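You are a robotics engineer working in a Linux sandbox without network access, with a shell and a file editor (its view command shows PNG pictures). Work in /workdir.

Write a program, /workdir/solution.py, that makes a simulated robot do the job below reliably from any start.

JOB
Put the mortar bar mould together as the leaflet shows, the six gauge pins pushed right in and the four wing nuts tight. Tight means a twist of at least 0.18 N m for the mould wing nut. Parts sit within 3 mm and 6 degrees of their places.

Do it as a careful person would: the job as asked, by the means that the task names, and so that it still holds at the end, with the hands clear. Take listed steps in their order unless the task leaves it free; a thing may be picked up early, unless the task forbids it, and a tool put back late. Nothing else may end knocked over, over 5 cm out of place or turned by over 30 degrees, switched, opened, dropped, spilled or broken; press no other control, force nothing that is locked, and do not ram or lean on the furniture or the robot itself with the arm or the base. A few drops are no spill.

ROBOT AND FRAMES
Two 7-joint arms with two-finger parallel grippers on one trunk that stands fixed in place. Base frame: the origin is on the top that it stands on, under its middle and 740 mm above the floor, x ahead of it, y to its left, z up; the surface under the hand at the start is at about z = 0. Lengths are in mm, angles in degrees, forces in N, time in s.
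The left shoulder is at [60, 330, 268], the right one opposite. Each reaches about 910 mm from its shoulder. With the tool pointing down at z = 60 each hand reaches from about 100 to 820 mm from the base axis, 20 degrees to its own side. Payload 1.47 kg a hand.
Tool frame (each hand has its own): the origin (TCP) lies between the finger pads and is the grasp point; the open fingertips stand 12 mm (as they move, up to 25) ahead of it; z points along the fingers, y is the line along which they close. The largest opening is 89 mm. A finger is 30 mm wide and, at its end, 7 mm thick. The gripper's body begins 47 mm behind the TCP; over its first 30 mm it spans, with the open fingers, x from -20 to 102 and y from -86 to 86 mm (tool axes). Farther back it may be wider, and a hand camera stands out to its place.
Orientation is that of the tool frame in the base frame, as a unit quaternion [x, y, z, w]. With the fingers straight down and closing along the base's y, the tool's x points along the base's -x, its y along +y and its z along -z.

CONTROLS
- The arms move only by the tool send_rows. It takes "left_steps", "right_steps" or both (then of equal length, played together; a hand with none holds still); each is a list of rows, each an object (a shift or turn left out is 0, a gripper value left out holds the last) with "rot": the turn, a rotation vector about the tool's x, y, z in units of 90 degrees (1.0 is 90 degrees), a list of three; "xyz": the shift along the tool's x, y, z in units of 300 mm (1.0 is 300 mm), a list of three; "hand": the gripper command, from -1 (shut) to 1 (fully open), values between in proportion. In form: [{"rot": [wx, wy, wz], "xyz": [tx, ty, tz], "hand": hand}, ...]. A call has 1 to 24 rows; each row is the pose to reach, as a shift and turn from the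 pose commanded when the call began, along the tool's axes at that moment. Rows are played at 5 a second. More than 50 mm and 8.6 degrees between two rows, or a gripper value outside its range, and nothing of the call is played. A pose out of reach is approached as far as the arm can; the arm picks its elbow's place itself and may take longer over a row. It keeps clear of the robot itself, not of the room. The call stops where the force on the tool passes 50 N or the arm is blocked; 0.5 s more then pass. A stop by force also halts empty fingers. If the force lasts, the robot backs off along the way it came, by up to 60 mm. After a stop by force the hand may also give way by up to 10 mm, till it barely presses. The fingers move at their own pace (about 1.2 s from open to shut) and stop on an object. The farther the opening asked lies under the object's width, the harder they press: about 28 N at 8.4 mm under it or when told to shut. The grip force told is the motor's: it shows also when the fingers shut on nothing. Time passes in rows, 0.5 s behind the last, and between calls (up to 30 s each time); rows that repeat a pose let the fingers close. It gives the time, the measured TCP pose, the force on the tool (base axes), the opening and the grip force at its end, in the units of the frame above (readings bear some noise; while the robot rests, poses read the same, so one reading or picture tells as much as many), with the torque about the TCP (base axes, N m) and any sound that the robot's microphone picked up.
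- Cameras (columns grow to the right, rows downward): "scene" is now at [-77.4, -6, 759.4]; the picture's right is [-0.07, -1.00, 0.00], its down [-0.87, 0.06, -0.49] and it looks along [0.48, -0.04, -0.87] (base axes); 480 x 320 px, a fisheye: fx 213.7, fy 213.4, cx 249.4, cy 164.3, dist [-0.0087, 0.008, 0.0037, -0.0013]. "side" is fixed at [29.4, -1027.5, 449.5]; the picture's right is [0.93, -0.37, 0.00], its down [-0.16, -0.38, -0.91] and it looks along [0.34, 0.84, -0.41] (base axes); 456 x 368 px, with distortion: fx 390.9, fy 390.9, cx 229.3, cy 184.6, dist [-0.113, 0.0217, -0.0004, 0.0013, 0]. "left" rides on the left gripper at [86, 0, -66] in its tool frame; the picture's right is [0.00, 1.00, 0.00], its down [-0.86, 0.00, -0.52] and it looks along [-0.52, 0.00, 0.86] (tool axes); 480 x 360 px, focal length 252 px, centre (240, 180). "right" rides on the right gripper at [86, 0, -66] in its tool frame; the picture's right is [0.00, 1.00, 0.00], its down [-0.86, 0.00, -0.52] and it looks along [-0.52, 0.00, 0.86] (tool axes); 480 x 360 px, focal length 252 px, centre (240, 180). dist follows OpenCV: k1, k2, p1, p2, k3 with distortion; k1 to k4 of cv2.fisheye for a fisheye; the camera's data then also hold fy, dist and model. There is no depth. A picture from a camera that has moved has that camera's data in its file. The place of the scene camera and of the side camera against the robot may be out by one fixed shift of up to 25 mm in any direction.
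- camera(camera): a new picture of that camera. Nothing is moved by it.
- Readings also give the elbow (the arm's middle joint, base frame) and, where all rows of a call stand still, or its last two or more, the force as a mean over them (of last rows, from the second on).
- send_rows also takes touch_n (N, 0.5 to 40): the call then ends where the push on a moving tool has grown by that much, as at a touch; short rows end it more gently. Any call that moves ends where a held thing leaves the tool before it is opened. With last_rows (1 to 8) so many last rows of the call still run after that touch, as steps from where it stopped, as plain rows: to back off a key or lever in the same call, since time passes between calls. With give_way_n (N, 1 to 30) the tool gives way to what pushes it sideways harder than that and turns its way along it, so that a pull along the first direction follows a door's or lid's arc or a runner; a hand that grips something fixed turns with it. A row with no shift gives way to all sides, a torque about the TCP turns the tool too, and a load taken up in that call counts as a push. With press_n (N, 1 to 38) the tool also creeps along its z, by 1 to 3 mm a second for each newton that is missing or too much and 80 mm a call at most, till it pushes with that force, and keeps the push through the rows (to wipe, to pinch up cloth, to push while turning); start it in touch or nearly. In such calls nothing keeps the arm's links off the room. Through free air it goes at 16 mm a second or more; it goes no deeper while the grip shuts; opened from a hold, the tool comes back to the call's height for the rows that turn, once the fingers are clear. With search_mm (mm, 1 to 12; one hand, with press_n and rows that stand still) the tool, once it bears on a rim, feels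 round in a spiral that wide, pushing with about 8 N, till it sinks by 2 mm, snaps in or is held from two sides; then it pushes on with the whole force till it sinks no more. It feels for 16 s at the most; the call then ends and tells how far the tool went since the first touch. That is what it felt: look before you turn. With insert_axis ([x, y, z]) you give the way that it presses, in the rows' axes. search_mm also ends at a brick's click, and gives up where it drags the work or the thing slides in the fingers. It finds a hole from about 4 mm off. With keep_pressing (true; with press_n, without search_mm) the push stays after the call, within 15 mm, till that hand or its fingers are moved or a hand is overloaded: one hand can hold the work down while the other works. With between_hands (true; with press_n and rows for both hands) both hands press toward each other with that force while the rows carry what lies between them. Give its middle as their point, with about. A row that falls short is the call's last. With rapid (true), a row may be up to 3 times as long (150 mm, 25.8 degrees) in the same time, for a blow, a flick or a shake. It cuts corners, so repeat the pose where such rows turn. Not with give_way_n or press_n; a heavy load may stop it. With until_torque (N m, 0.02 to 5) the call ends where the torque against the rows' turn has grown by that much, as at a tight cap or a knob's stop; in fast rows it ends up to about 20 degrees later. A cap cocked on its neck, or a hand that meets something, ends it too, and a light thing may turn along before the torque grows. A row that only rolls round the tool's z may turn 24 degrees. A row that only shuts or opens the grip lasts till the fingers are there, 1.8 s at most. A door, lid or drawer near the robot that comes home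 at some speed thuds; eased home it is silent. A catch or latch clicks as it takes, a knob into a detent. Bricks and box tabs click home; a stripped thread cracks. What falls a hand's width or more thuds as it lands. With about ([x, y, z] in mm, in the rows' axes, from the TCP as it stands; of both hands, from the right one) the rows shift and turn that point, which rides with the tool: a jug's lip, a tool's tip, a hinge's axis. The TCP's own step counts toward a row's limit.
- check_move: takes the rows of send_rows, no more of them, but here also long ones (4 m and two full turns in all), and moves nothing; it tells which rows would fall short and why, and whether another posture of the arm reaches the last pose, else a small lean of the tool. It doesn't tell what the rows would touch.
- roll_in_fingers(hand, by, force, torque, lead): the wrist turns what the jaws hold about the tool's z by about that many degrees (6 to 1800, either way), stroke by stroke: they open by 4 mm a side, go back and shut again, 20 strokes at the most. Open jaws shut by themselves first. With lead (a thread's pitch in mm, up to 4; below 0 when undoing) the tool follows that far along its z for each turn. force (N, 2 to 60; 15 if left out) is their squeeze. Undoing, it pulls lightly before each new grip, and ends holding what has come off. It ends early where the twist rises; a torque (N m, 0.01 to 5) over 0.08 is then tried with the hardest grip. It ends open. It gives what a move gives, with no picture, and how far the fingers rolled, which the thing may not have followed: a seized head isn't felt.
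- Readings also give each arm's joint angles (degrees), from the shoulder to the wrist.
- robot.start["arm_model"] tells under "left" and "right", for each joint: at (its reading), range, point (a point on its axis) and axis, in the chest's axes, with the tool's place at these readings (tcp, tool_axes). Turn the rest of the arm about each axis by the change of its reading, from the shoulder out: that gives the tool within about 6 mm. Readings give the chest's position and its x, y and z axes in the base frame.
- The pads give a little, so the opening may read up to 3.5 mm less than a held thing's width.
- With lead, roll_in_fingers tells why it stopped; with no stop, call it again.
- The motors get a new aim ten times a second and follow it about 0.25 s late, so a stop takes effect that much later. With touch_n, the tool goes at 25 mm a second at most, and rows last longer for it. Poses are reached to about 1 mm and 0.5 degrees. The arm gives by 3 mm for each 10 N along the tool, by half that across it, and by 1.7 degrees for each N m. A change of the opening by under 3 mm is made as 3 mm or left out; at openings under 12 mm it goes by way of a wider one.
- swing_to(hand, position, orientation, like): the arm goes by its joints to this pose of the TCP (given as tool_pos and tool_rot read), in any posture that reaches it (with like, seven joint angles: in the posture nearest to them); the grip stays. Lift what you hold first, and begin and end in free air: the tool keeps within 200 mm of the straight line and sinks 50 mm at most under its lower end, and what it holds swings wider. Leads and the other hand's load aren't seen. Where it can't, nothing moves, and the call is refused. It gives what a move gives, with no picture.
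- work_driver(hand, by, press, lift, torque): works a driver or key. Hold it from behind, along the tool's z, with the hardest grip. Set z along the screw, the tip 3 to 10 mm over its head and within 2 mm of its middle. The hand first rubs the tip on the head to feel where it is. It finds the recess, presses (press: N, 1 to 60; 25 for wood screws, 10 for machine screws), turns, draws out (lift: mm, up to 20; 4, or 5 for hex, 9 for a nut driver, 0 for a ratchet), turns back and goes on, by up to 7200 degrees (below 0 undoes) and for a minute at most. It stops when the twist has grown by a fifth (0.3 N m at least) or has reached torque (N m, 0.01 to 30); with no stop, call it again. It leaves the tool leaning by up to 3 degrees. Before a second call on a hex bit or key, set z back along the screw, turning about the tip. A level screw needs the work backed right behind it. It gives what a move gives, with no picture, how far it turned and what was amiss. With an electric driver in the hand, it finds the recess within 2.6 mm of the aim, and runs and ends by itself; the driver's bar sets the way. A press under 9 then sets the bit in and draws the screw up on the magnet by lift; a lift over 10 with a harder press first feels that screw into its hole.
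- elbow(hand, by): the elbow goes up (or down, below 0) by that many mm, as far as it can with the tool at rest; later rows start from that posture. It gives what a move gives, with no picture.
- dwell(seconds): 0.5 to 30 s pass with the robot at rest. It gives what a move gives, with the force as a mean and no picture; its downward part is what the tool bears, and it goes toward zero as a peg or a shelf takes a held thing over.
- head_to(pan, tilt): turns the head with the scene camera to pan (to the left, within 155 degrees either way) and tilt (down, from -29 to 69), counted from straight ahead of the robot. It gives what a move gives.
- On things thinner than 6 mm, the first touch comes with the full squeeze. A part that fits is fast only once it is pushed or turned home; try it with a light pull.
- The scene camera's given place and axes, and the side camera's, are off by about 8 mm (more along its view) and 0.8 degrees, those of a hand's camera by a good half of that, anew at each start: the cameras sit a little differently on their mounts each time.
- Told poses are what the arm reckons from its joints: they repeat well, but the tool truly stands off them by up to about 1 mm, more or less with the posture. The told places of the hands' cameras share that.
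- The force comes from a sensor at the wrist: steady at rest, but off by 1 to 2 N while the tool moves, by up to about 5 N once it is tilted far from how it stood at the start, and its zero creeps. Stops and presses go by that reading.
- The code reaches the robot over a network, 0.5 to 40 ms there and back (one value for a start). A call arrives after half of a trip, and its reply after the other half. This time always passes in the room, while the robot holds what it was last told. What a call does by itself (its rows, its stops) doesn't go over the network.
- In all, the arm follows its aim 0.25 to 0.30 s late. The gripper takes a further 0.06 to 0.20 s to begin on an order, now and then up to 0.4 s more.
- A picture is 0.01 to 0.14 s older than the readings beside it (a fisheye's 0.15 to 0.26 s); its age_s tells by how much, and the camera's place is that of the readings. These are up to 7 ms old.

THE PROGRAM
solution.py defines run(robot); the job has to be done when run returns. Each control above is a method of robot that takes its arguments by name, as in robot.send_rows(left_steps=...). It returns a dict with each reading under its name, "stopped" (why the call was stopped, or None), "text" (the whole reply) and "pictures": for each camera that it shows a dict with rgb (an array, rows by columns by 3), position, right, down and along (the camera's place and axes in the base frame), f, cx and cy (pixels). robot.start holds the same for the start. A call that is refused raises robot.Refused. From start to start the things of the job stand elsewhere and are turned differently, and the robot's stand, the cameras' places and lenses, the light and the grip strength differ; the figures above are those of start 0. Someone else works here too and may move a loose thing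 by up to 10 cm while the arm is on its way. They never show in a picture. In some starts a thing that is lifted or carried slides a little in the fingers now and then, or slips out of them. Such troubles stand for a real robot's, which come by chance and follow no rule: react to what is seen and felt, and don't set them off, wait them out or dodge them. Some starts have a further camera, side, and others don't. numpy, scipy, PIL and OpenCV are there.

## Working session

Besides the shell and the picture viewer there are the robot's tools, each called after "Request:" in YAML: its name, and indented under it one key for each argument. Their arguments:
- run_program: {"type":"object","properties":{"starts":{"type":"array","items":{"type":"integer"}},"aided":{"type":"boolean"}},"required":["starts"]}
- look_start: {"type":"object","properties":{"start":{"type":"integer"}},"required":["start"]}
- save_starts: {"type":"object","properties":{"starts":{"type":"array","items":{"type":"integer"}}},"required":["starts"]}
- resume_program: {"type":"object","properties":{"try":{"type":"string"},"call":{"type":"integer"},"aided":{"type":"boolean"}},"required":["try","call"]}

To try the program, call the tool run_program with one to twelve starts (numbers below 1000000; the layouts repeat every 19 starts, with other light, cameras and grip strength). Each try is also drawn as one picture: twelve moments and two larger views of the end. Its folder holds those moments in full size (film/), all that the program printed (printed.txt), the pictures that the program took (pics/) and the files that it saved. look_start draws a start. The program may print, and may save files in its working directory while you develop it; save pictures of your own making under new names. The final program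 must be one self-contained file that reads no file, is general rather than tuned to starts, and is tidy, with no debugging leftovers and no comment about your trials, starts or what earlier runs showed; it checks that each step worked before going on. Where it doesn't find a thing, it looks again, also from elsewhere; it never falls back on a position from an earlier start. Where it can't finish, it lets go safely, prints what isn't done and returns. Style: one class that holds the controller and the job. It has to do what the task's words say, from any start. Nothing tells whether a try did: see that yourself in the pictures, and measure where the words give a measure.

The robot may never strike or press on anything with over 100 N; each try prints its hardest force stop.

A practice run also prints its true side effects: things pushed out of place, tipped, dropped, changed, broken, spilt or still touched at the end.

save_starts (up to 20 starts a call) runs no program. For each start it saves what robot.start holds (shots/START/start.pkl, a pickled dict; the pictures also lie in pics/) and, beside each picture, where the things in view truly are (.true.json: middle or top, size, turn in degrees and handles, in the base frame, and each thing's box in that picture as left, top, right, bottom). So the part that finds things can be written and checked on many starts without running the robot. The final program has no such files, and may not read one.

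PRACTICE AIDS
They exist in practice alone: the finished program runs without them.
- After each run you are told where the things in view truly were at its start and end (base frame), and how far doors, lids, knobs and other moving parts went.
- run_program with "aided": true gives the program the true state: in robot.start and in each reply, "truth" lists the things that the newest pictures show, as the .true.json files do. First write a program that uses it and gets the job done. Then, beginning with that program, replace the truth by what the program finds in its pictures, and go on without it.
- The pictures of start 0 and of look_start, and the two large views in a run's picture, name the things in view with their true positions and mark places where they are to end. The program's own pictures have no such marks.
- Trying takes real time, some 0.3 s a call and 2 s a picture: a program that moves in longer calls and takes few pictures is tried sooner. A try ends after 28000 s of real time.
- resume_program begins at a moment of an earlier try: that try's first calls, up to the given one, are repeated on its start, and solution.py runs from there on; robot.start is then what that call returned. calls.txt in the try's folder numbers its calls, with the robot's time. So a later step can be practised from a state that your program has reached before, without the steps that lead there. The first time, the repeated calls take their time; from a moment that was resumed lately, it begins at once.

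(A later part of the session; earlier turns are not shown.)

```bash
cd /workdir/dev && sed -n 250,450p h_main.py && cat i_plan.py
```

```text
    def mask(self, view):
        view.free[:] = 1
        for box in finger_boxes(view.width):
            cover(view, carry(view.tool, box_corners(np.add(box, (-1, 1) * 3))))
        cover_spheres(view, self.arm_spheres(HANDS[self.hand == 'left']) + (0, 0, 0, 10))
        cover_spheres(view, self.arm_spheres(self.hand)[:6] + (0, 0, 0, 10))
        for corners in STAND:
            cover(view, corners)
        if self.load:
            cover(view, carry(view.tool @ self.load.grip, box_corners(np.add(BOXES[self.load.kind], (-0.8, 0.8) * 3))))

    def mask_bench(self, view):
        """Mark where the picture shows the bench top, and take its colour."""
        view.open = np.zeros_like(view.free)
        cover(view, np.vstack([lift(BENCH, z, self.leaflet) for z in (0, 30)]), view.open, 1.0)
        cover(view, np.vstack([lift(LEAFLET_SIDE, z, self.leaflet @ turn(x=90)) for z in (-216, 216)]), view.open)
        cover(view, carry(self.base, box_corners((-103, 103, -109, 109, 0, BASE_TOP))), view.open)
        for kind, places in self.fitted.items():
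            for i in places:
                box = (-21, 21, -21, 21, 0, 28) if kind == 'nut' else np.add(BOXES[kind], (-2, 2) * 3)
                cover(view, carry(self.base @ PLACES[kind][i], box_corners(box)), view.open)
        view.open *= view.free
        view.bench_warm = float(np.median(view.warm[view.open > 0.5])) if view.open.sum() > 2000 else None

    def viewpoints(self, hand, targets, distances, pitches, yaws=range(0, 360, 30)):
        """Tool poses that have a target in the upper middle of the picture, with their costs and joints."""
        poses = np.array([shift(*target) @ turn(z=yaw) @ DOWN @ turn(y=pitch - 22) @ shift(z=-distance)
                          @ turn(y=22) @ shift(*-CAMERA_MOUNT[:3, 3]) for target, distance, pitch, yaw
                          in itertools.product(targets, distances, pitches, yaws)])
        spheres = self.bulk(WIDE, self.loads[hand])
        costs, joints = self.stations(hand, poses[:, None], spheres, grown([BENCH_TOP], TRAVEL_FLOOR + 15))
        return poses, costs, joints

    def look_at(self, target, distances, pitches, liking=lambda pose: 0.0):
        poses, costs, joints = self.viewpoints(self.hand, [target], distances, pitches)
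        costs = costs + self.effort(self.hand, joints) + [liking(pose) for pose in poses]
        if not np.isfinite(costs.min()):
            raise Mishap('no place to look from')
        self.travel(joints[costs.argmin()], poses[costs.argmin()])
        self.play([self.aim])
        return self.look()

    def head_view(self, pan, tilt):
        self.now = self.robot.head_to(pan=float(pan), tilt=float(tilt))
        self.now = self.robot.dwell(seconds=0.5)
        view = make_view(self.robot.camera(camera='scene')['pictures']['scene'])
        for hand in HANDS:
            cover_spheres(view, self.arm_spheres(hand) + (0, 0, 0, 10))
        return view

    def get_bearings(self):
        """With both arms raised, find the base and the leaflet with the head camera."""
        for hand in HANDS:
            self.hand = hand
            self.park()
        for pan in (0, 45, -45, 90, -90):
            first = self.head_view(pan, 60)
            base = spot_base(first)
            if base is None:
                continue
            second = self.head_view(np.degrees(np.arctan2(base[1, 3], base[0, 3] + 77)), 52)
            leaflet = spot_leaflet([first, second], base)
            if leaflet.match > 0.35:
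                self.base, self.leaflet = base, leaflet.pose
                return
        raise Mishap('the base and the leaflet are not to be seen')

    def calibrate(self):
        """From the fingers and three views of the bare base: how the camera sits, and how high the arm truly is."""
        views = []
        for width in (WIDE, 50, 16):
            self.jaws(width)
            turns = [heading(view.tool) for view in views]
            views.append(self.look_at(self.base[:3, 3], (290, 340), (12, 28), lambda pose: sum(
                4 * max(0.0, 1 - abs(wrap(heading(pose) - other)) / 110) for other in turns)))
        rough = guess_camera(views)
        fingers = [finger_shape(view.width) for view in views]

        def own(mount):
            return [(view, body, inv(CAMERA_MOUNT @ mount), [], True) for view, body in zip(views, fingers)]

        rough = rough @ nudge(fit(lambda x: own(rough @ nudge(x)), (3, 3, 3, 0.5, 0.5, 0.5), (4, 3, 2, 1.5)).x)
        for view in views:
            view.camera = view.told @ rough
            self.mask(view)
        fits = [found for found in map(self.find_base, views) if found]
        if not fits:
            raise Mishap('the hand camera does not find the base')
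        base = max(fits, key=lambda found: found.score * found.count).pose

        def layout(x):
            mount = rough @ nudge(x[:6])
            return own(mount) + [(view, SHAPES['base'], inv(view.told @ mount) @ base @ flat(*x[6:]), [], False)
                                 for view in views]

        result = fit(layout, (2, 2, 2, 0.6, 0.6, 0.6, 4, 4, 2, 2), (7, 5, 3, 2, 1.5, 1.5))
        if result.score < 0.55:
            raise Mishap('the hand camera could not be calibrated')
        base = base @ flat(*result.x[6:])
        self.mounts[self.hand], self.offsets[self.hand] = rough @ nudge(result.x[:6]), shift(z=-base[2, 3])
        self.base = self.offsets[self.hand] @ base
        return result

    def mould_shape(self):
        bodies = [(SHAPES[kind], PLACES[kind][i]) for kind in ('plate', 'wall', 'pin') for i in self.fitted[kind]]
        body = joined([(SHAPES['base'], np.eye(4))] + bodies)
        body.solids += [prism_solid(ngon(19, 8) + STUDS[i], MOULD_TOP, 80) for i in self.fitted['nut']]
        return body

    def find_base(self, view):
        """Find the base anywhere in a picture that shows most of it."""
        rough = spot_base(view, self.base[:3, 3])
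        if rough is None:
            return None
        fits = []
        for quarter in range(4):
            pose = rough @ turn(z=90 * quarter)
            if abs(wrap(heading(pose) - heading(self.base))) <= 90:
                fits.append(fit_level(view, self.mould_shape(), pose, pose[:3, 3], [], (10, 10, 5, 0.5), (9, 6, 4, 3, 2, 1.5)))
        best = max(fits, key=lambda found: found.score)
        return best if best.score > 0.5 else None

    def read_leaflet(self):
        """Pin the leaflet down with the hand camera: parts may lie close to its foot."""
        ahead = self.leaflet[:3, 0]
        view = self.look_at(carry(self.leaflet, (30, 0, 50)), (340, 400), (30, 45),
                            lambda pose: 3 * (1 - unit(pose[:2, 0]) @ ahead[:2]))
        rough = settle_leaflet([view], self.leaflet)
        sheet = fit_level(view, LEAFLET_SHEET, rough.pose, rough.pose[:3, 3], [], (8, 8, 3, 0.5), (8, 5, 3, 2))
        if rough.match > 0.3:
            self.leaflet = sheet.pose if sheet.score > 0.4 else rough.pose
        return rough, sheet

    def take_stock(self, view, around=None):
        """Bring the list of loose parts up to date with a picture."""
        self.mask_bench(view)
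        if view.bench_warm is None:
            return []
        blockers = self.mould()
        bars = find_bars(view, blockers, around)
        blockers = blockers + [box_solid(BOXES[bar.kind], bar.pose) for bar in bars]
        found = [part for part in bars + find_brass(view, blockers, around) if self.on_bench(part)]
        for part in found:
            part.spot, part.misses = middle(part.kind, part.pose), 0
            part.trust = part.merit * part.whole * min(1.0, 300 / np.linalg.norm(part.spot - view.camera[:3, 3])) ** 0.5
            rivals = [old for old in self.loose if overlap(old, part)]
            if all(part.trust > 0.9 * old.trust for old in rivals) and part.trust > 0.35:
                self.loose = [old for old in self.loose if all(old is not rival for rival in rivals)] + [part]
        return found

    def on_bench(self, part, margin=0.0):
        spot = carry(inv(self.leaflet), middle(part.kind, part.pose))[:2]
        return bool(np.all((spot > BENCH[0] + margin) & (spot < BENCH[2] - margin)))

    def missing(self, kind):
        """How many parts of a kind are unaccounted for."""
        return COUNT[kind] - len(self.fitted[kind]) - sum(part.kind == kind for part in self.loose)

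    def search(self, enough, limit=14):
        """Look over the bench, each time where the least has been seen, till enough() parts are known."""
        cells = carry(self.leaflet, plane_grid((-590, 190), (-620, 630), 20.0).reshape(-1, 3))
        under = np.all(np.abs(carry(inv(self.base), cells)[:, :2]) < 110, axis=1)
        behind = np.all(np.abs(carry(inv(self.leaflet), cells)[:, :2] - (100, 0)) < (100, 210), axis=1)
        interest = sum(np.exp(-0.5 * (np.linalg.norm((cells - spot)[:, :2], axis=1) / reach) ** 2) / reach ** 2
                       for spot, reach in [(self.base[:3, 3], 330)] + [(lead, 90) for lead in self.leads])
        interest *= ~under * ~behind
        self.leads = []
        targets = carry(self.leaflet, plane_grid((-520, 100), (-525, 530), 150.0).reshape(-1, 3))
        options = []
        for hand in HANDS:
            poses, costs, joints = self.viewpoints(hand, targets, (340,), (18, 36), range(0, 360, 60))
            for i in np.flatnonzero(costs < 3):
                options.append(Bag(hand=hand, pose=poses[i], cost=costs[i], joints=joints[i],
                                   sight=self.sight(poses[i] @ CAMERA_MOUNT, cells)))
        for _ in range(limit):
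            if enough() or not options:
                return
            best = max(options, key=lambda o: interest @ o.sight / (4 + o.cost + 2 * self.effort(o.hand, o.joints)))
            options = [option for option in options if option is not best]
            try:
                self.use(best.hand)
                self.jaws(WIDE)
                self.travel(best.joints, best.pose)
            except Mishap:
                continue
            view = self.look()
            self.take_stock(view)
            interest = interest * np.where(best.sight & (read(view, view.open, cells)[0] > 0.5), 0.2, 1.0)

    def sight(self, camera, points):
        """Which points a hand camera would show well."""
        x, y, z = carry(inv(camera), points).T
        good = (np.abs(x) < 0.8 * z) & (y > -0.55 * z) & (y < 0.25 * z)
        good &= np.linalg.norm(points[:, :2] - camera[:2, 3], axis=1) < 0.9 * camera[2, 3]
        good[good] = ~hidden(points[good], camera[:3, 3], self.room() + self.mould()[:1], margin=10)
        return good

    # ------------------------------------------------------------ choosing what to take, and how

    def seat(self, kind, i):
        """Where a part belongs, going by the base and the end plates as they were last seen."""
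        if kind == 'wall':
            a, b = (carry(self.plates[k], (sign * GROOVES[i], 3, 0)) for k, sign in ((0, -1), (1, 1)))
            return self.base @ flat(*(a + b)[:2] / 2, np.degrees(np.arctan2(b[1] - a[1], b[0] - a[0])), BASE_TOP)
        if kind == 'pin':
            return self.base @ self.plates[i // 3] @ inv(PLACES['plate'][i // 3]) @ PLACES[kind][i]
        return self.base @ PLACES[kind][i]

    def rate_holds(self, hand, holds, chains, solids):
        """stations() for a list of chains for each hold; both results are indexed by hold and chain."""
        chains = np.array(chains)
        costs, joints = np.zeros(chains.shape[:2]), np.zeros(chains.shape[:2] + (7,))
        for opening in {option.opening for option in holds}:
            same = np.array([option.opening == opening for option in holds])
            cost, start = self.stations(hand, np.concatenate(chains[same]), hand_spheres(opening), solids)
            costs[same], joints[same] = cost.reshape(same.sum(), -1), start.reshape(same.sum(), -1, 7)
        return costs, joints

    def takes(self, hand, holds, poses, solids):
        """What it costs to pick up or set down a part at these poses."""
        chains = [[descent(pose @ inv(option.grip)) for pose in poses] for option in holds]
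        return self.rate_holds(hand, holds, chains, solids)

    def puts(self, hand, kind, holds):
        """The free seats as (place, spin), and what it costs to bring a part to them."""
        seats, costs, joints = [], [], []
        for i in set(range(COUNT[kind])) - self.fitted[kind]:
            chains = [[approach(kind, self.seat(kind, i) @ turn(z=spin), option.grip) for spin in SPINS[kind]]
                      for option in holds]
            cost, start = self.rate_holds(hand, holds, chains, self.mould((kind, i)) + self.clutter())
            seats += [(i, spin) for spin in SPINS[kind]]
            costs.append(np.where([[option.final] for option in holds], cost, np.inf))
            joints.append(start)
        return seats, np.hstack(costs), np.hstack(joints)

    def plan(self, kind):
        """The cheapest pick of a loose part; one that can go straight to a seat comes before any other."""
        picks, onward = [], {}
        for hand, part in itertools.product(HANDS, [part for part in self.loose if part.kind == kind]):
            holds = HOLDS[stance(part)]
            costs, joints = self.takes(hand, holds, [part.pose], self.mould() + self.clutter(part))
            if np.isfinite(costs).any() and (hand, stance(part)) not in onward:
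                onward[hand, stance(part)] = self.puts(hand, kind, holds)[1].min(axis=1)
            for k in np.flatnonzero(np.isfinite(costs[:, 0])):
                cost = costs[k, 0] + holds[k].cost + self.effort(hand, joints[k, 0]) + 2 * (1 - part.trust)
                cost += min(onward[hand, stance(part)][k], 20) + 3 * part.misses + self.dice.uniform(0, part.misses)
                picks.append(Bag(hand=hand, part=part, hold=holds[k], joints=joints[k, 0], cost=cost, slide=None))
        if not picks and kind in HALF:
            picks = [drag for drag in (self.plan_drag(part) for part in self.loose if part.kind == kind) if drag]
        return min(picks, key=lambda pick: pick.cost, default=None)

    def free_spots(self, radius):
        """Spots on the bench with that much room round them, the handiest first."""
        spots = plane_grid((120, 560), (-480, 481), 40.0).reshape(-1, 3)
        inside = carry(inv(self.leaflet), spots)[:, :2]
        spots = spots[np.all((inside > BENCH[0] + radius + 40) & (inside < BENCH[2] - radius - 40), axis=1)]
        solids = self.room() + self.mould() + self.clutter()
        space = clearance(spots[:, None] + 8 * UP, np.zeros(1), solids) - radius
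        spots, space = spots[space > 5], space[space > 5]
        return spots[np.argsort(np.linalg.norm(spots - (300, 0, 0), axis=1) - 3 * np.minimum(space, 50))]

    def plan_relay(self):
        """A free spot to set the load down, from where one of the hands can take it to a seat."""
        load, solids = self.load, self.mould() + self.clutter()
        holds = HOLDS[load.stance]
        onward = {hand: self.puts(hand, load.kind, holds)[1].min(axis=1) + [option.cost for option in holds]
                  for hand in HANDS}
        leads = []
        for spot in self.free_spots(45)[:40]:
            poses = [flat(spot[0], spot[1], yaw) @ RESTS[load.stance] for yaw in range(0, 360, 20)]
            costs, joints = (a[0] for a in self.takes(self.hand, [load], poses, solids))
            body = load_spheres(load.kind, np.eye(4))
            costs[clearance(carry_all(np.array(poses), body[:, :3]), body[:, 3], solids + self.room()) < 20] = np.inf
            if np.isfinite(costs).any():
                costs += np.min([(self.takes(hand, holds, poses, solids)[0] + onward[hand][:, None]).min(axis=0)
                                 for hand in HANDS], axis=0).clip(max=20)
                best = costs.argmin()
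                leads.append(Bag(pose=poses[best], joints=joints[best], cost=costs[best]))
            if sum(lead.cost < 20 for lead in leads) >= 4:
                break
        if not leads:
            raise Mishap(f'no free spot for the {load.kind}')
        return min(leads, key=lambda lead: lead.cost)

    def plan_drag(self, part):
        """A way to slide a bar from a spot where its middle can't be reached to one where it can."""
        solids, body = self.mould() + self.clutter(part), load_spheres(part.kind, np.eye(4))
        ends = []
        for x, y, yaw in self.dice.normal(size=(600, 3)) * (50, 50, 20):
            end = part.pose @ flat(x, y, yaw)
            swept = np.array([blend(part.pose, end, share) for share in np.linspace(0.1, 1, 10)])
            space = clearance(carry_all(swept, body[:, :3]), body[:, 3], solids + self.room())
            if space.min() > 4 and space[-1] > 12 and self.on_bench(Bag(kind=part.kind, pose=end), 110):
                ends.append(end)
        if not ends:
            return None
        onward = np.min([self.takes(hand, HOLDS[part.kind], ends, solids)[0].min(axis=0) for hand in HANDS], axis=0)
        onward += [gap(end, part.pose) / 60 + swing_angle(end, part.pose) / 30 for end in ends]
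        drags = []
        for hand, option in itertools.product(HANDS, drag_holds(part.kind)):
            if not np.isfinite(self.takes(hand, [option], [part.pose], solids)[0][0, 0]):
                continue
            chains = [descent(part.pose @ inv(option.grip)) + [blend(part.pose, end, 0.5) @ inv(option.grip)]
                      + descent(end @ inv(option.grip))[::-1] for end in ends]
            costs, joints = self.stations(hand, chains, hand_spheres(option.opening), solids)
            n = (costs + onward).argmin()
            drags.append(Bag(hand=hand, part=part, hold=option, joints=joints[n], slide=inv(part.pose) @ ends[n],
                             cost=costs[n] + onward[n] + option.cost))
        return min((drag for drag in drags if np.isfinite(drag.cost)), key=lambda drag: drag.cost, default=None)
```

```bash
cd /workdir/dev && cat i_see.py i_work.py
```

```text
    # ------------------------------------------------------------ seeing the mould and the load

    def fit_mould(self, view, reaches):
        """Fit the base, and the end plates with their play on the studs."""
        solids = [(kind, self.seat(kind, i)) for kind in ('wall', 'pin') for i in self.fitted[kind]]
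        solids += [(part.kind, part.pose) for part in self.loose]
        others = [planes for kind, pose in solids for planes in placed_solids(SHAPES[kind], inv(view.camera) @ pose)]
        others += [prism_solid(ngon(19, 8), 0, 28, inv(view.camera) @ self.seat('nut', i)) for i in self.fitted['nut']]
        level = shift(z=-self.base[2, 3]) @ self.base
        start = inv(view.camera) @ level

        def plates(x):
            return [place @ flat(*x[4 + 3 * i:7 + 3 * i]) for i, place in enumerate(PLACES['plate'])]

        def layout(x):
            base = start @ flat(*x[:4])
            items = [(view, SHAPES['plate'], base @ plates(x)[i], others, False) for i in self.fitted['plate']]
            upright = [planes for _, body, local, _, _ in items for planes in placed_solids(body, local)]
            return items + [(view, SHAPES['base'], base, others + upright, False)]

        result = fit(layout, (4, 4, 2, 0.4) + (0.3, 0.3, 0.15) * 2, reaches)
        result.base, result.plates = level @ flat(*result.x[:4]), plates(result.x)
        return result

    def sight_mould(self, view):
        """Bring the mould's place up to date; the job goes back to planning if it has been moved."""
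        result = self.fit_mould(view, (6, 4, 3, 2, 1.5))
        if result.score < 0.5:
            self.base_lost = True
            raise Mishap('the base is not where it was')
        self.base, self.plates = result.base, result.plates
        return result

    def find_mould(self):
        """Look for the base all round the place where it was."""
        view = self.look_at(self.base[:3, 3], (340, 400), (12, 28), lambda pose: self.dice.uniform(0, 2))
        found = self.find_base(view)
        if found is None:
            raise Mishap('the base is not to be seen')
        self.base, self.base_lost = found.pose, False
        self.take_stock(view)

    def sight_nut(self, view, i):
        """How the nut on a stud is turned and how high it stands; it is struck off if it isn't there."""
        fits = [fit_flat(view, 'nut', self.seat('nut', i) @ flat(0, 0, yaw, height), (), (0.6, 0.6, 8, 2), (3, 2, 1.5))
                for yaw in range(0, 180, 15) for height in (0.5, THREAD_START - 0.5)]
        best = max(fits, key=lambda found: found.score)
        if best.score < 0.45 or not shows_brass(view, 'nut', best.pose):
            self.strike_off('nut', i)
        return best.pose

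    def sight_pin(self, view, i):
        """How far a pin stands out from its seat; it is struck off if it isn't there."""
        seat, plate = self.seat('pin', i), self.base @ self.plates[i // 3]
        blockers = placed_solids(SHAPES['plate'], inv(view.camera) @ plate)
        fits = []
        for out, roll in itertools.product((0, 4, 8, 12), (0, 30)):
            pose = seat @ shift(x=-out) @ turn(x=roll)
            found = fit(lambda x: [(view, SHAPES['pin'], inv(view.camera) @ pose @ nudge(x), blockers, False)],
                        (3, 0.5, 0.3, 10, 2, 2), (3, 2, 1.5))
            fits.append(Bag(score=found.score - 0.004 * out, out=out - found.x[0], pose=pose @ nudge(found.x)))
        best = max(fits, key=lambda found: found.score)
        if best.score < 0.4 or not shows_brass(view, 'pin', best.pose):
            self.strike_off('pin', i)
        return best.out

    def strike_off(self, kind, i):
        self.fitted[kind].discard(i)
        if kind == 'nut':
            self.tight.discard(i)
        self.leads.append(self.seat(kind, i)[:3, 3])
        raise Mishap(f'a {kind} is missing from the mould')

    def fit_load(self, view, grip, spread):
        """Fit the load between the fingers; it can slide on the pads and swivel about them."""
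        mount, body = inv(view.camera) @ view.tool, CLOSE_SHAPES[self.load.kind]
        fingers = [box_solid(box, mount) for box in finger_boxes(view.width)]
        pivot = shift(self.load.pad[0], 0, self.load.pad[1])

        def moved(x):
            return pivot @ nudge(x) @ inv(pivot) @ grip

        result = fit(lambda x: [(view, body, mount @ moved(x), fingers, True)], spread, (7, 5, 3, 2, 1.5))
        result.grip = moved(result.x)
        return result

    def guess_load(self, view):
        """The likeliest grips among many that have slid and swivelled."""
        load, mount = self.load, inv(view.camera) @ view.tool
        body, pivot = CLOSE_SHAPES[load.kind], shift(load.pad[0], 0, load.pad[1])
        fingers = [box_solid(box, mount) for box in finger_boxes(view.width)]
        slides = plane_grid((-14, 14.1), (-10, 14.1), 1.0).reshape(-1, 3)[:, [0, 2, 1]]
        leads = []
        for pitch in np.arange(-15, 15.1, 1.0):
            grip = pivot @ turn(y=pitch) @ inv(pivot) @ load.grip
            edges = seen_edges(view, body, mount @ grip, fingers, True)
            grips = np.repeat(grip[None], len(slides), axis=0)
            grips[:, :3, 3] += slides
            evidence, _ = edge_scores(view, edges.points[::2], edges.tangents[::2], mount @ grips, 1.5)
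            merit = evidence.sum(axis=1) / (evidence.shape[1] + 10)
            leads.append((merit.max(), grips[merit.argmax()]))
        return [grip for _, grip in sorted(leads, key=lambda lead: -lead[0])[:5]]

    def sight_load(self, view, fresh=False):
        """Find how the load sits between the fingers, and note if it had better be taken anew."""
        load, play = self.load, np.array(PLAY[self.load.kind])
        seen = self.fit_load(view, load.grip, play)
        if load.kind not in HALF:
            # One camera can't tell which way a small part has slid, only that it has.
            load.astray |= bool(seen.score < 0.45 or abs(seen.x[0]) > 1.3 or abs(seen.x[4]) > 4)
            load.grip = load.grip if load.astray else seen.grip
            return seen
        kept = self.fit_load(view, load.grip, play * ((1, 1, 1, 1, 0.2, 1) if fresh else (0.02, 1, 0.02, 1, 0.02, 1)))
        if max(kept.score, seen.score) < 0.7:
            others = [self.fit_load(view, grip, play) for grip in self.guess_load(view)]
            seen = max(others + [seen], key=lambda result: result.score)
        best = seen if seen.score > kept.score + 0.08 else kept
        if best.score > 0.45 and (fresh or best is seen):
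            load.grip = best.grip
        load.astray |= bool(best.score < 0.45 or swing_angle(load.grip, load.taken) > 9)
        return best

    # ------------------------------------------------------------ picking up and setting down

    def move(self, goal, **options):
        stopped = self.glide(goal, **options)
        if stopped:
            raise Mishap(f'a move was cut short: {stopped}')

    def locate(self, part):
        """Look for a part where it was seen last; forget it if it is no longer there."""
        view, solids = self.look(), self.mould() + self.clutter(part)
        self.mask_bench(view)
        part.misses += 1
        seen = fit_flat(view, part.kind, part.pose, solids, (4, 4, 4, 0.3), (7, 5, 3, 2, 1.5))
        if part.kind in HALF and view.bench_warm and bar_merit(view, part.kind, seen.pose, solids, 1) > 0.45:
            part.pose = seen.pose
            return part
        self.loose = [other for other in self.loose if other is not part]
        self.take_stock(view, part.spot)
        other = next((other for other in self.loose if np.linalg.norm(other.spot - part.spot) < 12), None)
        if other is None and part.kind not in HALF and seen.score > 0.65:
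            part.pose = seen.pose
            self.loose.append(part)
            return part
        if other is not None and stance(other) == stance(part):
            twins = [other.pose] + [other.pose @ turn(z=180)] * (part.kind in ('wall', 'nut'))
            other.pose, other.misses = min(twins, key=lambda pose: swing_angle(pose, part.pose)), part.misses
            if swing_angle(other.pose, part.pose) < 20:
                return other
        self.leads.append(part.spot)
        raise Mishap(f'the {part.kind} is not where it was')

    def grasp(self, pick):
        """Go to a part, look closely and shut the fingers on it."""
        option = pick.hold
        self.use(pick.hand)
        self.jaws(option.opening + 20)
        self.travel(pick.joints, HOVER @ pick.part.pose @ inv(option.grip))
        part = self.locate(pick.part)
        solids = self.mould() + self.clutter(part)
        if not np.isfinite(self.takes(self.hand, [option], [part.pose], grown(solids, -2))[0][0, 0]):
            raise Mishap(f'something is in the way of the {part.kind}')
        self.jaws(option.opening)
        self.move(shift(z=40) @ part.pose @ inv(option.grip), step=20, rest=1)
        view = self.look()
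        seen = fit_flat(view, part.kind, part.pose, solids, (3, 3, 4, 0.3), (6, 4, 3, 2, 1.5))
        if part.kind == 'plate' and groove_side(view, seen.pose) < 0:
            part.pose = seen.pose @ turn(z=180)
            raise Mishap('the plate stands the other way round')
        if seen.score < 0.4:
            raise Mishap(f'the {part.kind} is not clear to see')
        part.pose = seen.pose
        goal = part.pose @ inv(option.grip)
        self.move(shift(z=32) @ goal, step=10)
        self.move(goal, step=5, touch_n=6)
        width = self.jaws(0)
        if abs(width - option.width) > 2.5:
            self.jaws(option.opening)
            raise Mishap(f'the {part.kind} was not caught')
        return part

    def pick_up(self, pick):
        part = self.grasp(pick)
        self.loose = [other for other in self.loose if other is not part]
        self.loads[self.hand] = Bag(**vars(pick.hold), kind=part.kind, stance=stance(part), misses=part.misses,
                                    tries=0, astray=False)
        self.load.grip = self.load.taken = inv(self.tool()) @ part.pose
        self.move(HOVER @ self.aim, step=15)
        self.sight_load(self.look(), fresh=True)

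    def drag(self, pick):
        part = self.grasp(pick)
        part.pose = part.pose @ pick.slide
        part.spot = middle(part.kind, part.pose)
        self.glide(part.pose @ inv(pick.hold.grip), step=5, touch_n=15)
        self.jaws(pick.hold.opening)
        self.move(HOVER @ self.aim)

    def let_go(self):
        load, self.loads[self.hand] = self.load, None
        self.jaws(load.opening)

    def set_aside(self):
        """Set the load down on a free spot, to take it anew."""
        load, spot = self.load, self.plan_relay()
        self.travel(spot.joints, HOVER @ spot.pose @ inv(load.grip))
        self.sight_load(self.look())
        self.move(shift(z=12) @ spot.pose @ inv(load.grip), step=15)
        self.glide(shift(z=-0.3) @ spot.pose @ inv(load.grip), step=1, touch_n=4)
        self.let_go()
        self.loose.append(Bag(kind=load.kind, pose=spot.pose, spot=middle(load.kind, spot.pose), trust=0.8,
                              misses=load.misses - 1))
        self.move(HOVER @ self.aim)
```

```bash
cd /workdir/dev && cat i_xfit.py i_yjob.py z_dev.py rf.py
```

```text
    # ------------------------------------------------------------ fitting the parts

    def place_of_load(self, seat):
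        return inv(seat) @ self.tool() @ self.load.grip

    def line_up(self, pose, back):
        """Bring the load to a pose by way of a point just before it, where the arm's sag is taken out."""
        goal = pose @ inv(self.load.grip)
        self.move(shift(*back) @ goal, step=12)
        self.aims[self.hand] = self.tool()
        self.move(goal, step=5, rest=2)

    def wiggle(self, way, depth, radius, **options):
        """Go depth along the z of a frame while weaving across it, so that a part slips off any rim."""
        rows = np.arange(1, 25)
        weave = radius * np.sin(2 * np.pi * rows[:, None] / (8, 6, 12)) * (1, 1, 0.35)
        return self.play([way @ flat(*sway, depth * row / 24) @ inv(way) @ self.aim
                          for row, sway in zip(rows, weave)], **options)

    def wrench(self):
        return np.concatenate([self.reading('ft_force'), self.reading('wrist_torque')])

    def ease(self, free):
        """Shift and turn away from what pushes the load sideways; free is the wrench with nothing touched."""
        x, y, _, _, _, twist = self.wrench() - free
        spot = self.aim[:3, 3]
        step = np.clip((0.25 * x, 0.25 * y, 3 * twist), (-1, -1, -0.5), (1, 1, 0.5))
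        self.move(shift(*spot) @ flat(*step) @ shift(*-spot) @ self.aim)

    def deliver(self):
        """Bring the load to the handiest free seat, or else to a spot from where it can go there."""
        load = self.load
        seats, costs, joints = self.puts(self.hand, load.kind, [load])
        costs = costs[0] + self.effort(self.hand, joints[0])
        load.tries += 1
        if load.astray or load.tries > 4 or not np.isfinite(costs.min()):
            self.set_aside()
            return False
        i, spin = seats[costs.argmin()]
        above = approach(load.kind, self.seat(load.kind, i) @ turn(z=spin), load.grip)[0]
        self.travel(joints[0, costs.argmin()], above)
        view = self.look()
        self.sight_load(view)
        self.sight_mould(view)
        if load.astray:
            raise Mishap(f'the {load.kind} has slid in the fingers')
        put_in = {'pin': self.insert_pin, 'nut': self.start_nut}.get(load.kind, self.lower_bar)
        put_in(self.seat(load.kind, i) @ turn(z=spin))
        self.fitted[load.kind].add(i)
        return True

    def level_bar(self, seat):
        """If the bar has swivelled in the fingers, raise its low end; tells the height of the other above the seat."""
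        aim, load = self.aim, self.load
        self.sight_load(self.look())
        self.aims[self.hand] = aim
        place = self.place_of_load(seat)
        tilt = rotvec(place)[1]
        end = carry(place, (-np.sign(tilt) * HALF[load.kind][0] * 0.92, 0, 0))
        if abs(tilt) > 1:
            self.move(seat @ shift(*end) @ turn(y=-tilt) @ shift(*-end) @ inv(seat) @ self.aim, step=1.2)
        return end[2]

    def sink_bar(self, seat, free, entry):
        """Work a bar down stage by stage; tells whether it came to rest on the base."""
        for _ in range(14):
            height = self.place_of_load(seat)[2, 3]
            stopped = self.wiggle(seat @ DOWN, min(height + 4, 4 if height > entry - 6 else 11), 1.1, touch_n=9)
            height = self.level_bar(seat)
            if stopped and height < 2:
                return True
            if height > entry - 2.5:
                return False
            if stopped:
                self.move(shift(z=2.5) @ self.aim, step=1, rest=2)
            self.ease(free)
        return False

    def lower_bar(self, seat):
        load = self.load
        entry = STUD_TOP - BASE_TOP if load.kind == 'plate' else BAR_HEIGHT
        self.line_up(shift(z=entry + 1.5) @ seat, 5 * UP)
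        free = self.wrench()
        self.wiggle(seat @ DOWN, 4.5, 1.3 + 0.3 * load.tries)
        if not self.sink_bar(seat, free, entry):
            for _ in range(int((entry + 14 - self.place_of_load(seat)[2, 3]) / 11)):
                self.wiggle(seat @ DOWN, -11, 0.8)
            raise Mishap(f'the {load.kind} did not go in')
        if load.kind == 'plate':
            self.move(shift(*-seat[:3, 1] * (1.8 + self.place_of_load(seat)[1, 3])) @ self.aim, step=1, rest=1)
        self.let_go()
        self.move(HOVER @ self.aim, step=20)

    def feel_in(self, way, start, depth):
        """From start, work a small load by depth along the z of way into its seat; tells whether it went in."""
        for x, y in ((0, 0), (1.2, 0), (-1.2, 0), (0, 1.2), (0, -1.2)):
            self.line_up(way @ shift(x, y) @ inv(way) @ start, -4 * way[:3, 2])
            self.wiggle(way, 4.5, 1.5, touch_n=8)
            for attempt in range(5):
                gone = (self.tool() @ self.load.grip - start)[:3, 3] @ way[:3, 2]
                if gone > depth - 1.5:
                    return True
                if attempt == 4 or (attempt and gone < 4.5):
                    break
                self.wiggle(way, depth + 1 - gone, 0.8, touch_n=6)
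            self.wiggle(way, -gone - 2, 0.5)
        return False

    def insert_pin(self, seat):
        self.move(approach('pin', seat, self.load.grip)[1], step=15)
        if not self.feel_in(seat @ turn(y=90), seat @ shift(x=-25.5), 24.5):
            self.load.astray = True
            raise Mishap('the pin did not go in')
        grip = self.load.grip
        self.let_go()
        self.push_pin(seat, grip)

    def push_pin(self, seat, grip):
        """Push a pin home with the edge of the shut fingers, turned as they would be to hold it at grip."""
        edge = carry(inv(grip), [(x, 0, fingertip(0) - z) for x in (-15.1, 15.1) for z in range(25)])
        home = seat @ shift(x=-16 - edge[np.abs(edge[:, 2]) < 6.5, 0].max()) @ inv(grip)
        self.move(shift(*-10 * seat[:3, 0]) @ home, step=10)
        self.jaws(0)
        self.glide(shift(*4 * seat[:3, 0]) @ home, step=1, touch_n=7)
        if (home - self.tool())[:3, 3] @ seat[:3, 0] > 2:
            self.wiggle(seat @ turn(y=90), 12, 0.8, touch_n=10)
        self.move(shift(*-10 * seat[:3, 0]) @ home, step=10)
        self.move(shift(z=80) @ self.aim)

    def start_nut(self, seat):
        if not self.feel_in(seat @ DOWN, shift(z=STUD_TOP - MOULD_TOP + 1.5) @ seat, 8.5):
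            self.load.astray = True
            raise Mishap('the nut did not go onto its stud')
        self.let_go()
        self.move(HOVER @ self.aim, step=20)

    # ------------------------------------------------------------ tightening

    def plan_turning(self, i):
        """The hand, and the stretch of its wrist's turn over a stud, that are the least awkward."""
        plans, solids = [], self.mould(('nut', i)) + self.clutter()
        tools = [self.seat('nut', i) @ turn(z=yaw) @ TURNING for yaw in range(0, 360, 15)]
        chains = [[HOVER @ tool] + [tool @ turn(z=roll) for roll in np.linspace(-20, 205, 10)] for tool in tools]
        for hand in HANDS:
            costs, joints = self.stations(hand, chains, hand_spheres(NUT_CLEAR), solids)
            costs += self.effort(hand, joints)
            k = costs.argmin()
            plans.append(Bag(hand=hand, yaw=15 * k, joints=joints[k], cost=costs[k]))
        best = min(plans, key=lambda plan: plan.cost)
        if not np.isfinite(best.cost):
            raise Mishap('no room to turn the nut')
        return best

    def roll(self, start, was, to, step=22.0, **options):
        """Turn the tool about its axis, between angles counted from start; tells the angle that it got to."""
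        count = int(abs(to - was) / step) + 1
        sink = np.linspace(0, max(to - was, 0) / 150, count + 1)
        stopped = self.play([start @ turn(z=angle) @ shift(z=depth)
                             for angle, depth in zip(np.linspace(was, to, count + 1), sink)][1:], **options)
        if stopped and 'torque' not in stopped:
            raise Mishap(f'the turn was cut short: {stopped}')
        return (heading(inv(start) @ self.tool()) + 60) % 360 - 60 if stopped else to

    def twist(self):
        return self.reading('wrist_torque')[2]

    def screw_down(self, start, angle):
        """Half turns with the hub between the pads till the nut bears, then small steps till it is tight."""
        bearing, unloaded = False, []
        for _ in range(22):
            unloaded.append(self.twist())
            if abs(self.jaws(0) - 12) > 2.5:
                raise Mishap('the nut was not caught')
            if not bearing and angle < 180:
                angle = self.roll(start, angle, 180, until_torque=0.15)
                bearing = angle != 180
            for _ in range(int(min(205 - angle, 70) / 5) if bearing else 0):
                angle = self.roll(start, angle, angle + 5, step=1.3)
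                if self.twist() - np.mean(unloaded) > TIGHT:
                    self.jaws(NUT_CLEAR)
                    return
            bearing = self.twist() - np.mean(unloaded) > 0.12
            self.jaws(NUT_CLEAR)
            if angle > 160:
                angle = self.roll(start, angle, angle - 180)
        raise Mishap('the nut does not get tight')

    def tighten(self, i):
        plan = self.plan_turning(i)
        self.use(plan.hand)
        self.jaws(NUT_CLEAR)
        self.travel(plan.joints, HOVER @ self.seat('nut', i) @ turn(z=plan.yaw) @ TURNING)
        view = self.look()
        self.sight_mould(view)
        nut = self.sight_nut(view, i)
        start = self.seat('nut', i) @ turn(z=plan.yaw) @ TURNING
        angle = self.roll(HOVER @ start, 0, (heading(start) - heading(nut) + 15) % 180 - 15)
        self.move(shift(z=25) @ start @ turn(z=angle), step=25)
        self.move(start @ turn(z=angle), step=5, touch_n=6)
        self.screw_down(start, angle)
        self.move(shift(z=70) @ self.aim)
        if self.sight_nut(self.look(), i)[2, 3] > MOULD_TOP + 3:
            raise Mishap('the nut binds before it is down')
        self.tight.add(i)
        if len(self.tight) == COUNT['nut']:
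            self.inspected.clear()

    # ------------------------------------------------------------ the job

    def recover(self):
        """After a mishap, get the hand straight up into free air."""
        for _ in range(3):
            spheres = self.bulk(self.reading('width'), self.load)
            rise = TRAVEL_FLOOR + 15 - (carry(self.tool(), spheres[:, :3])[:, 2] - spheres[:, 3]).min()
            if self.load is None and rise > 0:
                self.jaws(min(self.reading('width') + 12, WIDE))
            if rise <= 0 or not self.glide(shift(z=rise + 1) @ self.aim, step=5, touch_n=20):
                return
            if self.load:
                self.leads.append(self.tool()[:3, 3])
                self.let_go()

    def persist(self, step, *arguments, tries=16):
        """Repeat a step till it tells that it is done, getting clear and looking again after each mishap."""
        upset = False
        for _ in range(tries):
            try:
                if upset:
                    self.recover()
                if self.base_lost:
                    self.find_mould()
                upset = False
                if step(*arguments) is not False:
                    return
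            except (Mishap, ValueError, cv2.error, self.robot.Refused) as mishap:
                self.note(mishap)
                upset = True
        raise Mishap(f'{step.__name__} did not succeed')

    @staticmethod
    def note(mishap):
        print('Trying again:', mishap)

    def ready_hand(self, hand):
        self.use(hand)
        self.calibrate()

    def fit_next(self, kind):
        """One go at bringing another part of a kind to its seat."""
        if self.load is None:
            if self.leads:
                self.search(lambda: all(self.missing(other) <= 0 for other in COUNT), limit=4)
            pick = self.plan(kind)
            if pick is None:
                self.loose = [part for part in self.loose if part.kind != kind]
                self.search(lambda: self.missing(kind) <= 0)
                return False
            if pick.slide is not None:
                self.drag(pick)
                return False
            self.pick_up(pick)
        return self.deliver()

    def press_home(self, i):
        holds = [option for option in HOLDS['pin'] if option.final]
        chains = [[approach('pin', self.seat('pin', i), option.grip)] for option in holds]
        rated = {hand: self.rate_holds(hand, holds, chains, self.mould(('pin', i)) + self.clutter()) for hand in HANDS}
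        hand = min(HANDS, key=lambda hand: rated[hand][0].min())
        k = rated[hand][0].argmin()
        if not np.isfinite(rated[hand][0][k, 0]):
            raise Mishap('no room to push the pin')
        self.use(hand)
        self.jaws(0)
        self.travel(rated[hand][1][k, 0], chains[k][0][0])
        self.sight_mould(self.look())
        for pose in approach('pin', self.seat('pin', i), holds[k].grip)[1:3]:
            self.move(pose, step=10, touch_n=8)
        self.push_pin(self.seat('pin', i), holds[k].grip)

    def inspect_pins(self, side):
        """Look at the pins of one end plate, and push in one that stands out."""
        plate = self.base @ PLACES['plate'][side]
        self.jaws(WIDE)
        try:
            view = self.look_at(carry(plate, (0, -6, 20)), (200, 250), (12, 28), lambda pose: abs(
                carry(inv(plate), (pose @ CAMERA_MOUNT)[:3, 3])[1] + 30) / 20 + 2 * abs(pose[:3, 0] @ plate[:3, 0]))
        except Mishap:
            self.use(HANDS[self.hand == 'left'])
            raise
        self.sight_mould(view)
        for i in sorted(self.fitted['pin'] & set(range(3 * side, 3 * side + 3))):
            if self.sight_pin(view, i) > 1.5:
                self.press_home(i)
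                return False
        self.inspected.add(side)
        return True

    def next_step(self):
        """The first thing on the leaflet that is still to do."""
        for kind in COUNT:
            if self.load and self.load.kind != kind and len(self.fitted[kind]) < COUNT[kind]:
                return self.set_aside,
            if len(self.fitted[kind]) < COUNT[kind]:
                return self.fit_next, kind
            if kind == 'pin' and len(self.inspected) < 2:
                return self.inspect_pins, min({0, 1} - self.inspected)
        slack = [i for i in (0, 3, 1, 2) if i not in self.tight]
        return (self.tighten, slack[0]) if slack else None

    def advance(self):
        step, *arguments = self.next_step()
        return step(*arguments)

    def withdraw(self):
        """Set down what is still held, and raise the hand."""
        for step in (self.recover, self.set_aside, self.park):
            try:
                if self.load or step != self.set_aside:
                    self.persist(step, tries=3)
            except Mishap as mishap:
                print(mishap)

    def work(self):
        try:
            self.persist(self.get_bearings, tries=4)
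            for hand in HANDS[::-1]:
                self.persist(self.ready_hand, hand, tries=4)
            self.persist(self.read_leaflet, tries=4)
            self.persist(self.search, lambda: all(self.missing(kind) <= 0 for kind in COUNT), tries=4)
            for _ in range(60):
                if self.next_step() is None:
                    break
                self.persist(self.advance)
        except Mishap as mishap:
            print('Giving up:', mishap)
        self.withdraw()
        undone = [f'{COUNT[kind] - len(places)} x {kind} not fitted' for kind, places in self.fitted.items()
                  if len(places) < COUNT[kind]]
        undone += ['pins not checked'] * (len(self.inspected) < 2)
        undone += [f'{4 - len(self.tight)} x nut not tight'] * (len(self.tight) < 4)
        print('Not done: ' + ', '.join(undone) if undone else 'The mould is assembled and its nuts are tight.')

import pickle, time, os, copy, traceback
np.set_printoptions(precision=2,suppress=True,linewidth=200)
NAMES={'plate':'end plate','wall':'mould wall','pin':'gauge pin','nut':'mould wing nut'}
class Spy:
    "logs pictures, states and truth for offline work"
    def __init__(s,robot):
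        s.r=robot; s.Refused=robot.Refused; s.start=robot.start; s.truth=robot.start.get('truth'); s.job=None; s.n=0; s.T=time.time(); s.calls=0; s.f=open('trace.txt','w')
    def __getattr__(s,name):
        def call(**k):
            s.calls+=1
            try: o=getattr(s.r,name)(**k)
            except s.r.Refused as e:
                print(s.calls,name,'REFUSED',e,file=s.f,flush=True); raise
            j=s.job
            if name=='camera':
                s.truth=o.get('truth'); s.n+=1
                where=[f.name for f in traceback.extract_stack() if f.name not in('call','look','<module>')][-3:]
                pickle.dump(dict(picture=o['pictures'][k['camera']],camera=k['camera'],truth=s.truth,state=j.snapshot(),where=where,call=s.calls),open(f'v{s.n:03d}.pkl','wb'))
                print(s.calls,'camera',k['camera'],f'v{s.n:03d}',where,file=s.f,flush=True)
            elif name!='check_move':
                h=j.hand; extra=[l for l in o['text'].split('\n') if (':' not in l[:26] or l.startswith(('sound','heard'))) and 'joints allow' not in l and not l.startswith('stopped')]
                print(s.calls,name,h,len(k.get(h+'_steps',[])),{a:b for a,b in k.items() if a in('touch_n','press_n','search_mm','until_torque','give_way_n')},'t',o['t'],o[h+'_tool_pos'],'F',o[h+'_ft_force'],'T',o[h+'_wrist_torque'],'w',o[h+'_width'],o[h+'_grip_force'],'q',np.round(o[h+'_joint angles']).astype(int).tolist(),(o['stopped'] or '')[:90],extra or '',file=s.f,flush=True)
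            return o
        return call
class Dev(Assembler):
    def snapshot(s):
        d={k:v for k,v in vars(s).items() if k not in('robot','now','dice') and not callable(v)}
        d['now']={k:v for k,v in s.now.items() if k not in('pictures','truth')}
        return d
    def say(s,*a):
        print(f"[{s.robot.calls} t={s.now['t']} real={time.time()-s.robot.T:.0f}]",*a); print('   #',*a,file=s.robot.f,flush=True)
    def truth(s,kind,spot):
        L=[t for t in s.robot.truth or [] if t['name']==NAMES.get(kind,'mould base')]
        if L:
            t=min(L,key=lambda t:np.linalg.norm(np.array(t['centre'])-spot)); return np.array(t['centre']),t['yaw'],t['tilt']
    def err(s,kind,pose):
        t=s.truth(kind,middle(kind,pose) if kind in BOXES else pose[:3,3])
        if t is None: return 'unseen'
        m=middle(kind,pose) if kind in BOXES else pose[:3,3]
        return f"err{np.round(m-t[0],1)} yaw{wrap(heading(pose)-t[1]-90*(kind=='plate'),180):.1f} tilt{t[2]}"
    def sight_load(s,view,fresh=False):
        g=s.load.grip
        try: r=super().sight_load(view,fresh)
        except Mishap as m: s.say(m); raise
        d=s.load.grip; p=np.array([s.load.pad[0],0,s.load.pad[1]]); e=d@inv(g)
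        print('   # load',s.load.kind,f'{r.score:.2f}',r.count,'ASTRAY '+str(r.x.round(1)) if s.load.astray else '','same' if d is g else np.append(carry(e,p)-p,rotvec(e)).round(1),s.err(s.load.kind,view.tool@d),file=s.robot.f,flush=True); return r
    def fit_mould(s,view,reaches):
        r=super().fit_mould(view,reaches); print('   # mould',f'{r.score:.2f}',r.count,r.x.round(2),s.err('base',r.base),file=s.robot.f,flush=True); return r
    def note(s,m):
        s.say('MISHAP',repr(m)[:150],[f.name for f in traceback.extract_tb(m.__traceback__)][2:])
        if not isinstance(m,Mishap): traceback.print_exc(file=s.robot.f)
    def advance(s):
        st=s.next_step(); r=super().advance(); print('   # STEP',st[0].__name__,st[1:],r,s.now['t'],file=s.robot.f,flush=True); return r
    def pick_up(s,p):
        print('   # PICK',p.hand,stance(p.part),p.part.spot.round(),p.hold.pitch,p.hold.opening,p.hold.final,round(p.cost,1),file=s.robot.f,flush=True); return super().pick_up(p)
    def set_aside(s):
        s.say('ASIDE',s.load.stance,s.load.astray,s.load.tries); return super().set_aside()
    def drag(s,p):
        s.say('DRAG',p.part.kind); return super().drag(p)
    def level_bar(s,seat):
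        r=super().level_bar(seat); print('   # height',round(r,1),file=s.robot.f); return r
    def sight_nut(s,v,i):
        r=super().sight_nut(v,i); print('   # nut',i,r[2,3].round(1),s.err('nut',r),file=s.robot.f); return r
    def sight_pin(s,v,i):
        r=super().sight_pin(v,i); print('   # pin',i,round(r,1),s.err('pin',s.seat('pin',i)),file=s.robot.f); return r
def resumed(robot,path):
    spy=Spy(robot); j=Dev.__new__(Dev); vars(j).update(pickle.load(open('/workdir/runs/'+path+'.pkl','rb'))['state']); j.robot=spy; spy.job=j; j.dice=np.random.default_rng(0); j.now=robot.start; j.skew=dict(j.offsets); j.aims={h:j.tool(h) for h in HANDS}; return j
def tell(j,w=''):
    print(w,j.reading('tool_pos'),'F',j.reading('ft_force'),'T',j.reading('wrist_torque'),'w',j.reading('width'),(j.now['stopped'] or '')[:230])
def true(j,kind):
    j.look(); p=j.tool()[:3,3]; L=[t for t in j.robot.truth if t['name']==NAMES[kind]]
    if L: t=min(L,key=lambda t:np.linalg.norm(np.array(t['centre'])-p)); print('   truth',t['centre'],t['yaw'],t['tilt'],t.get('foot_top_z'))
def run(robot):
    spy=Spy(robot); j=Dev(spy); spy.job=j; j.work(); j.say('end')
```

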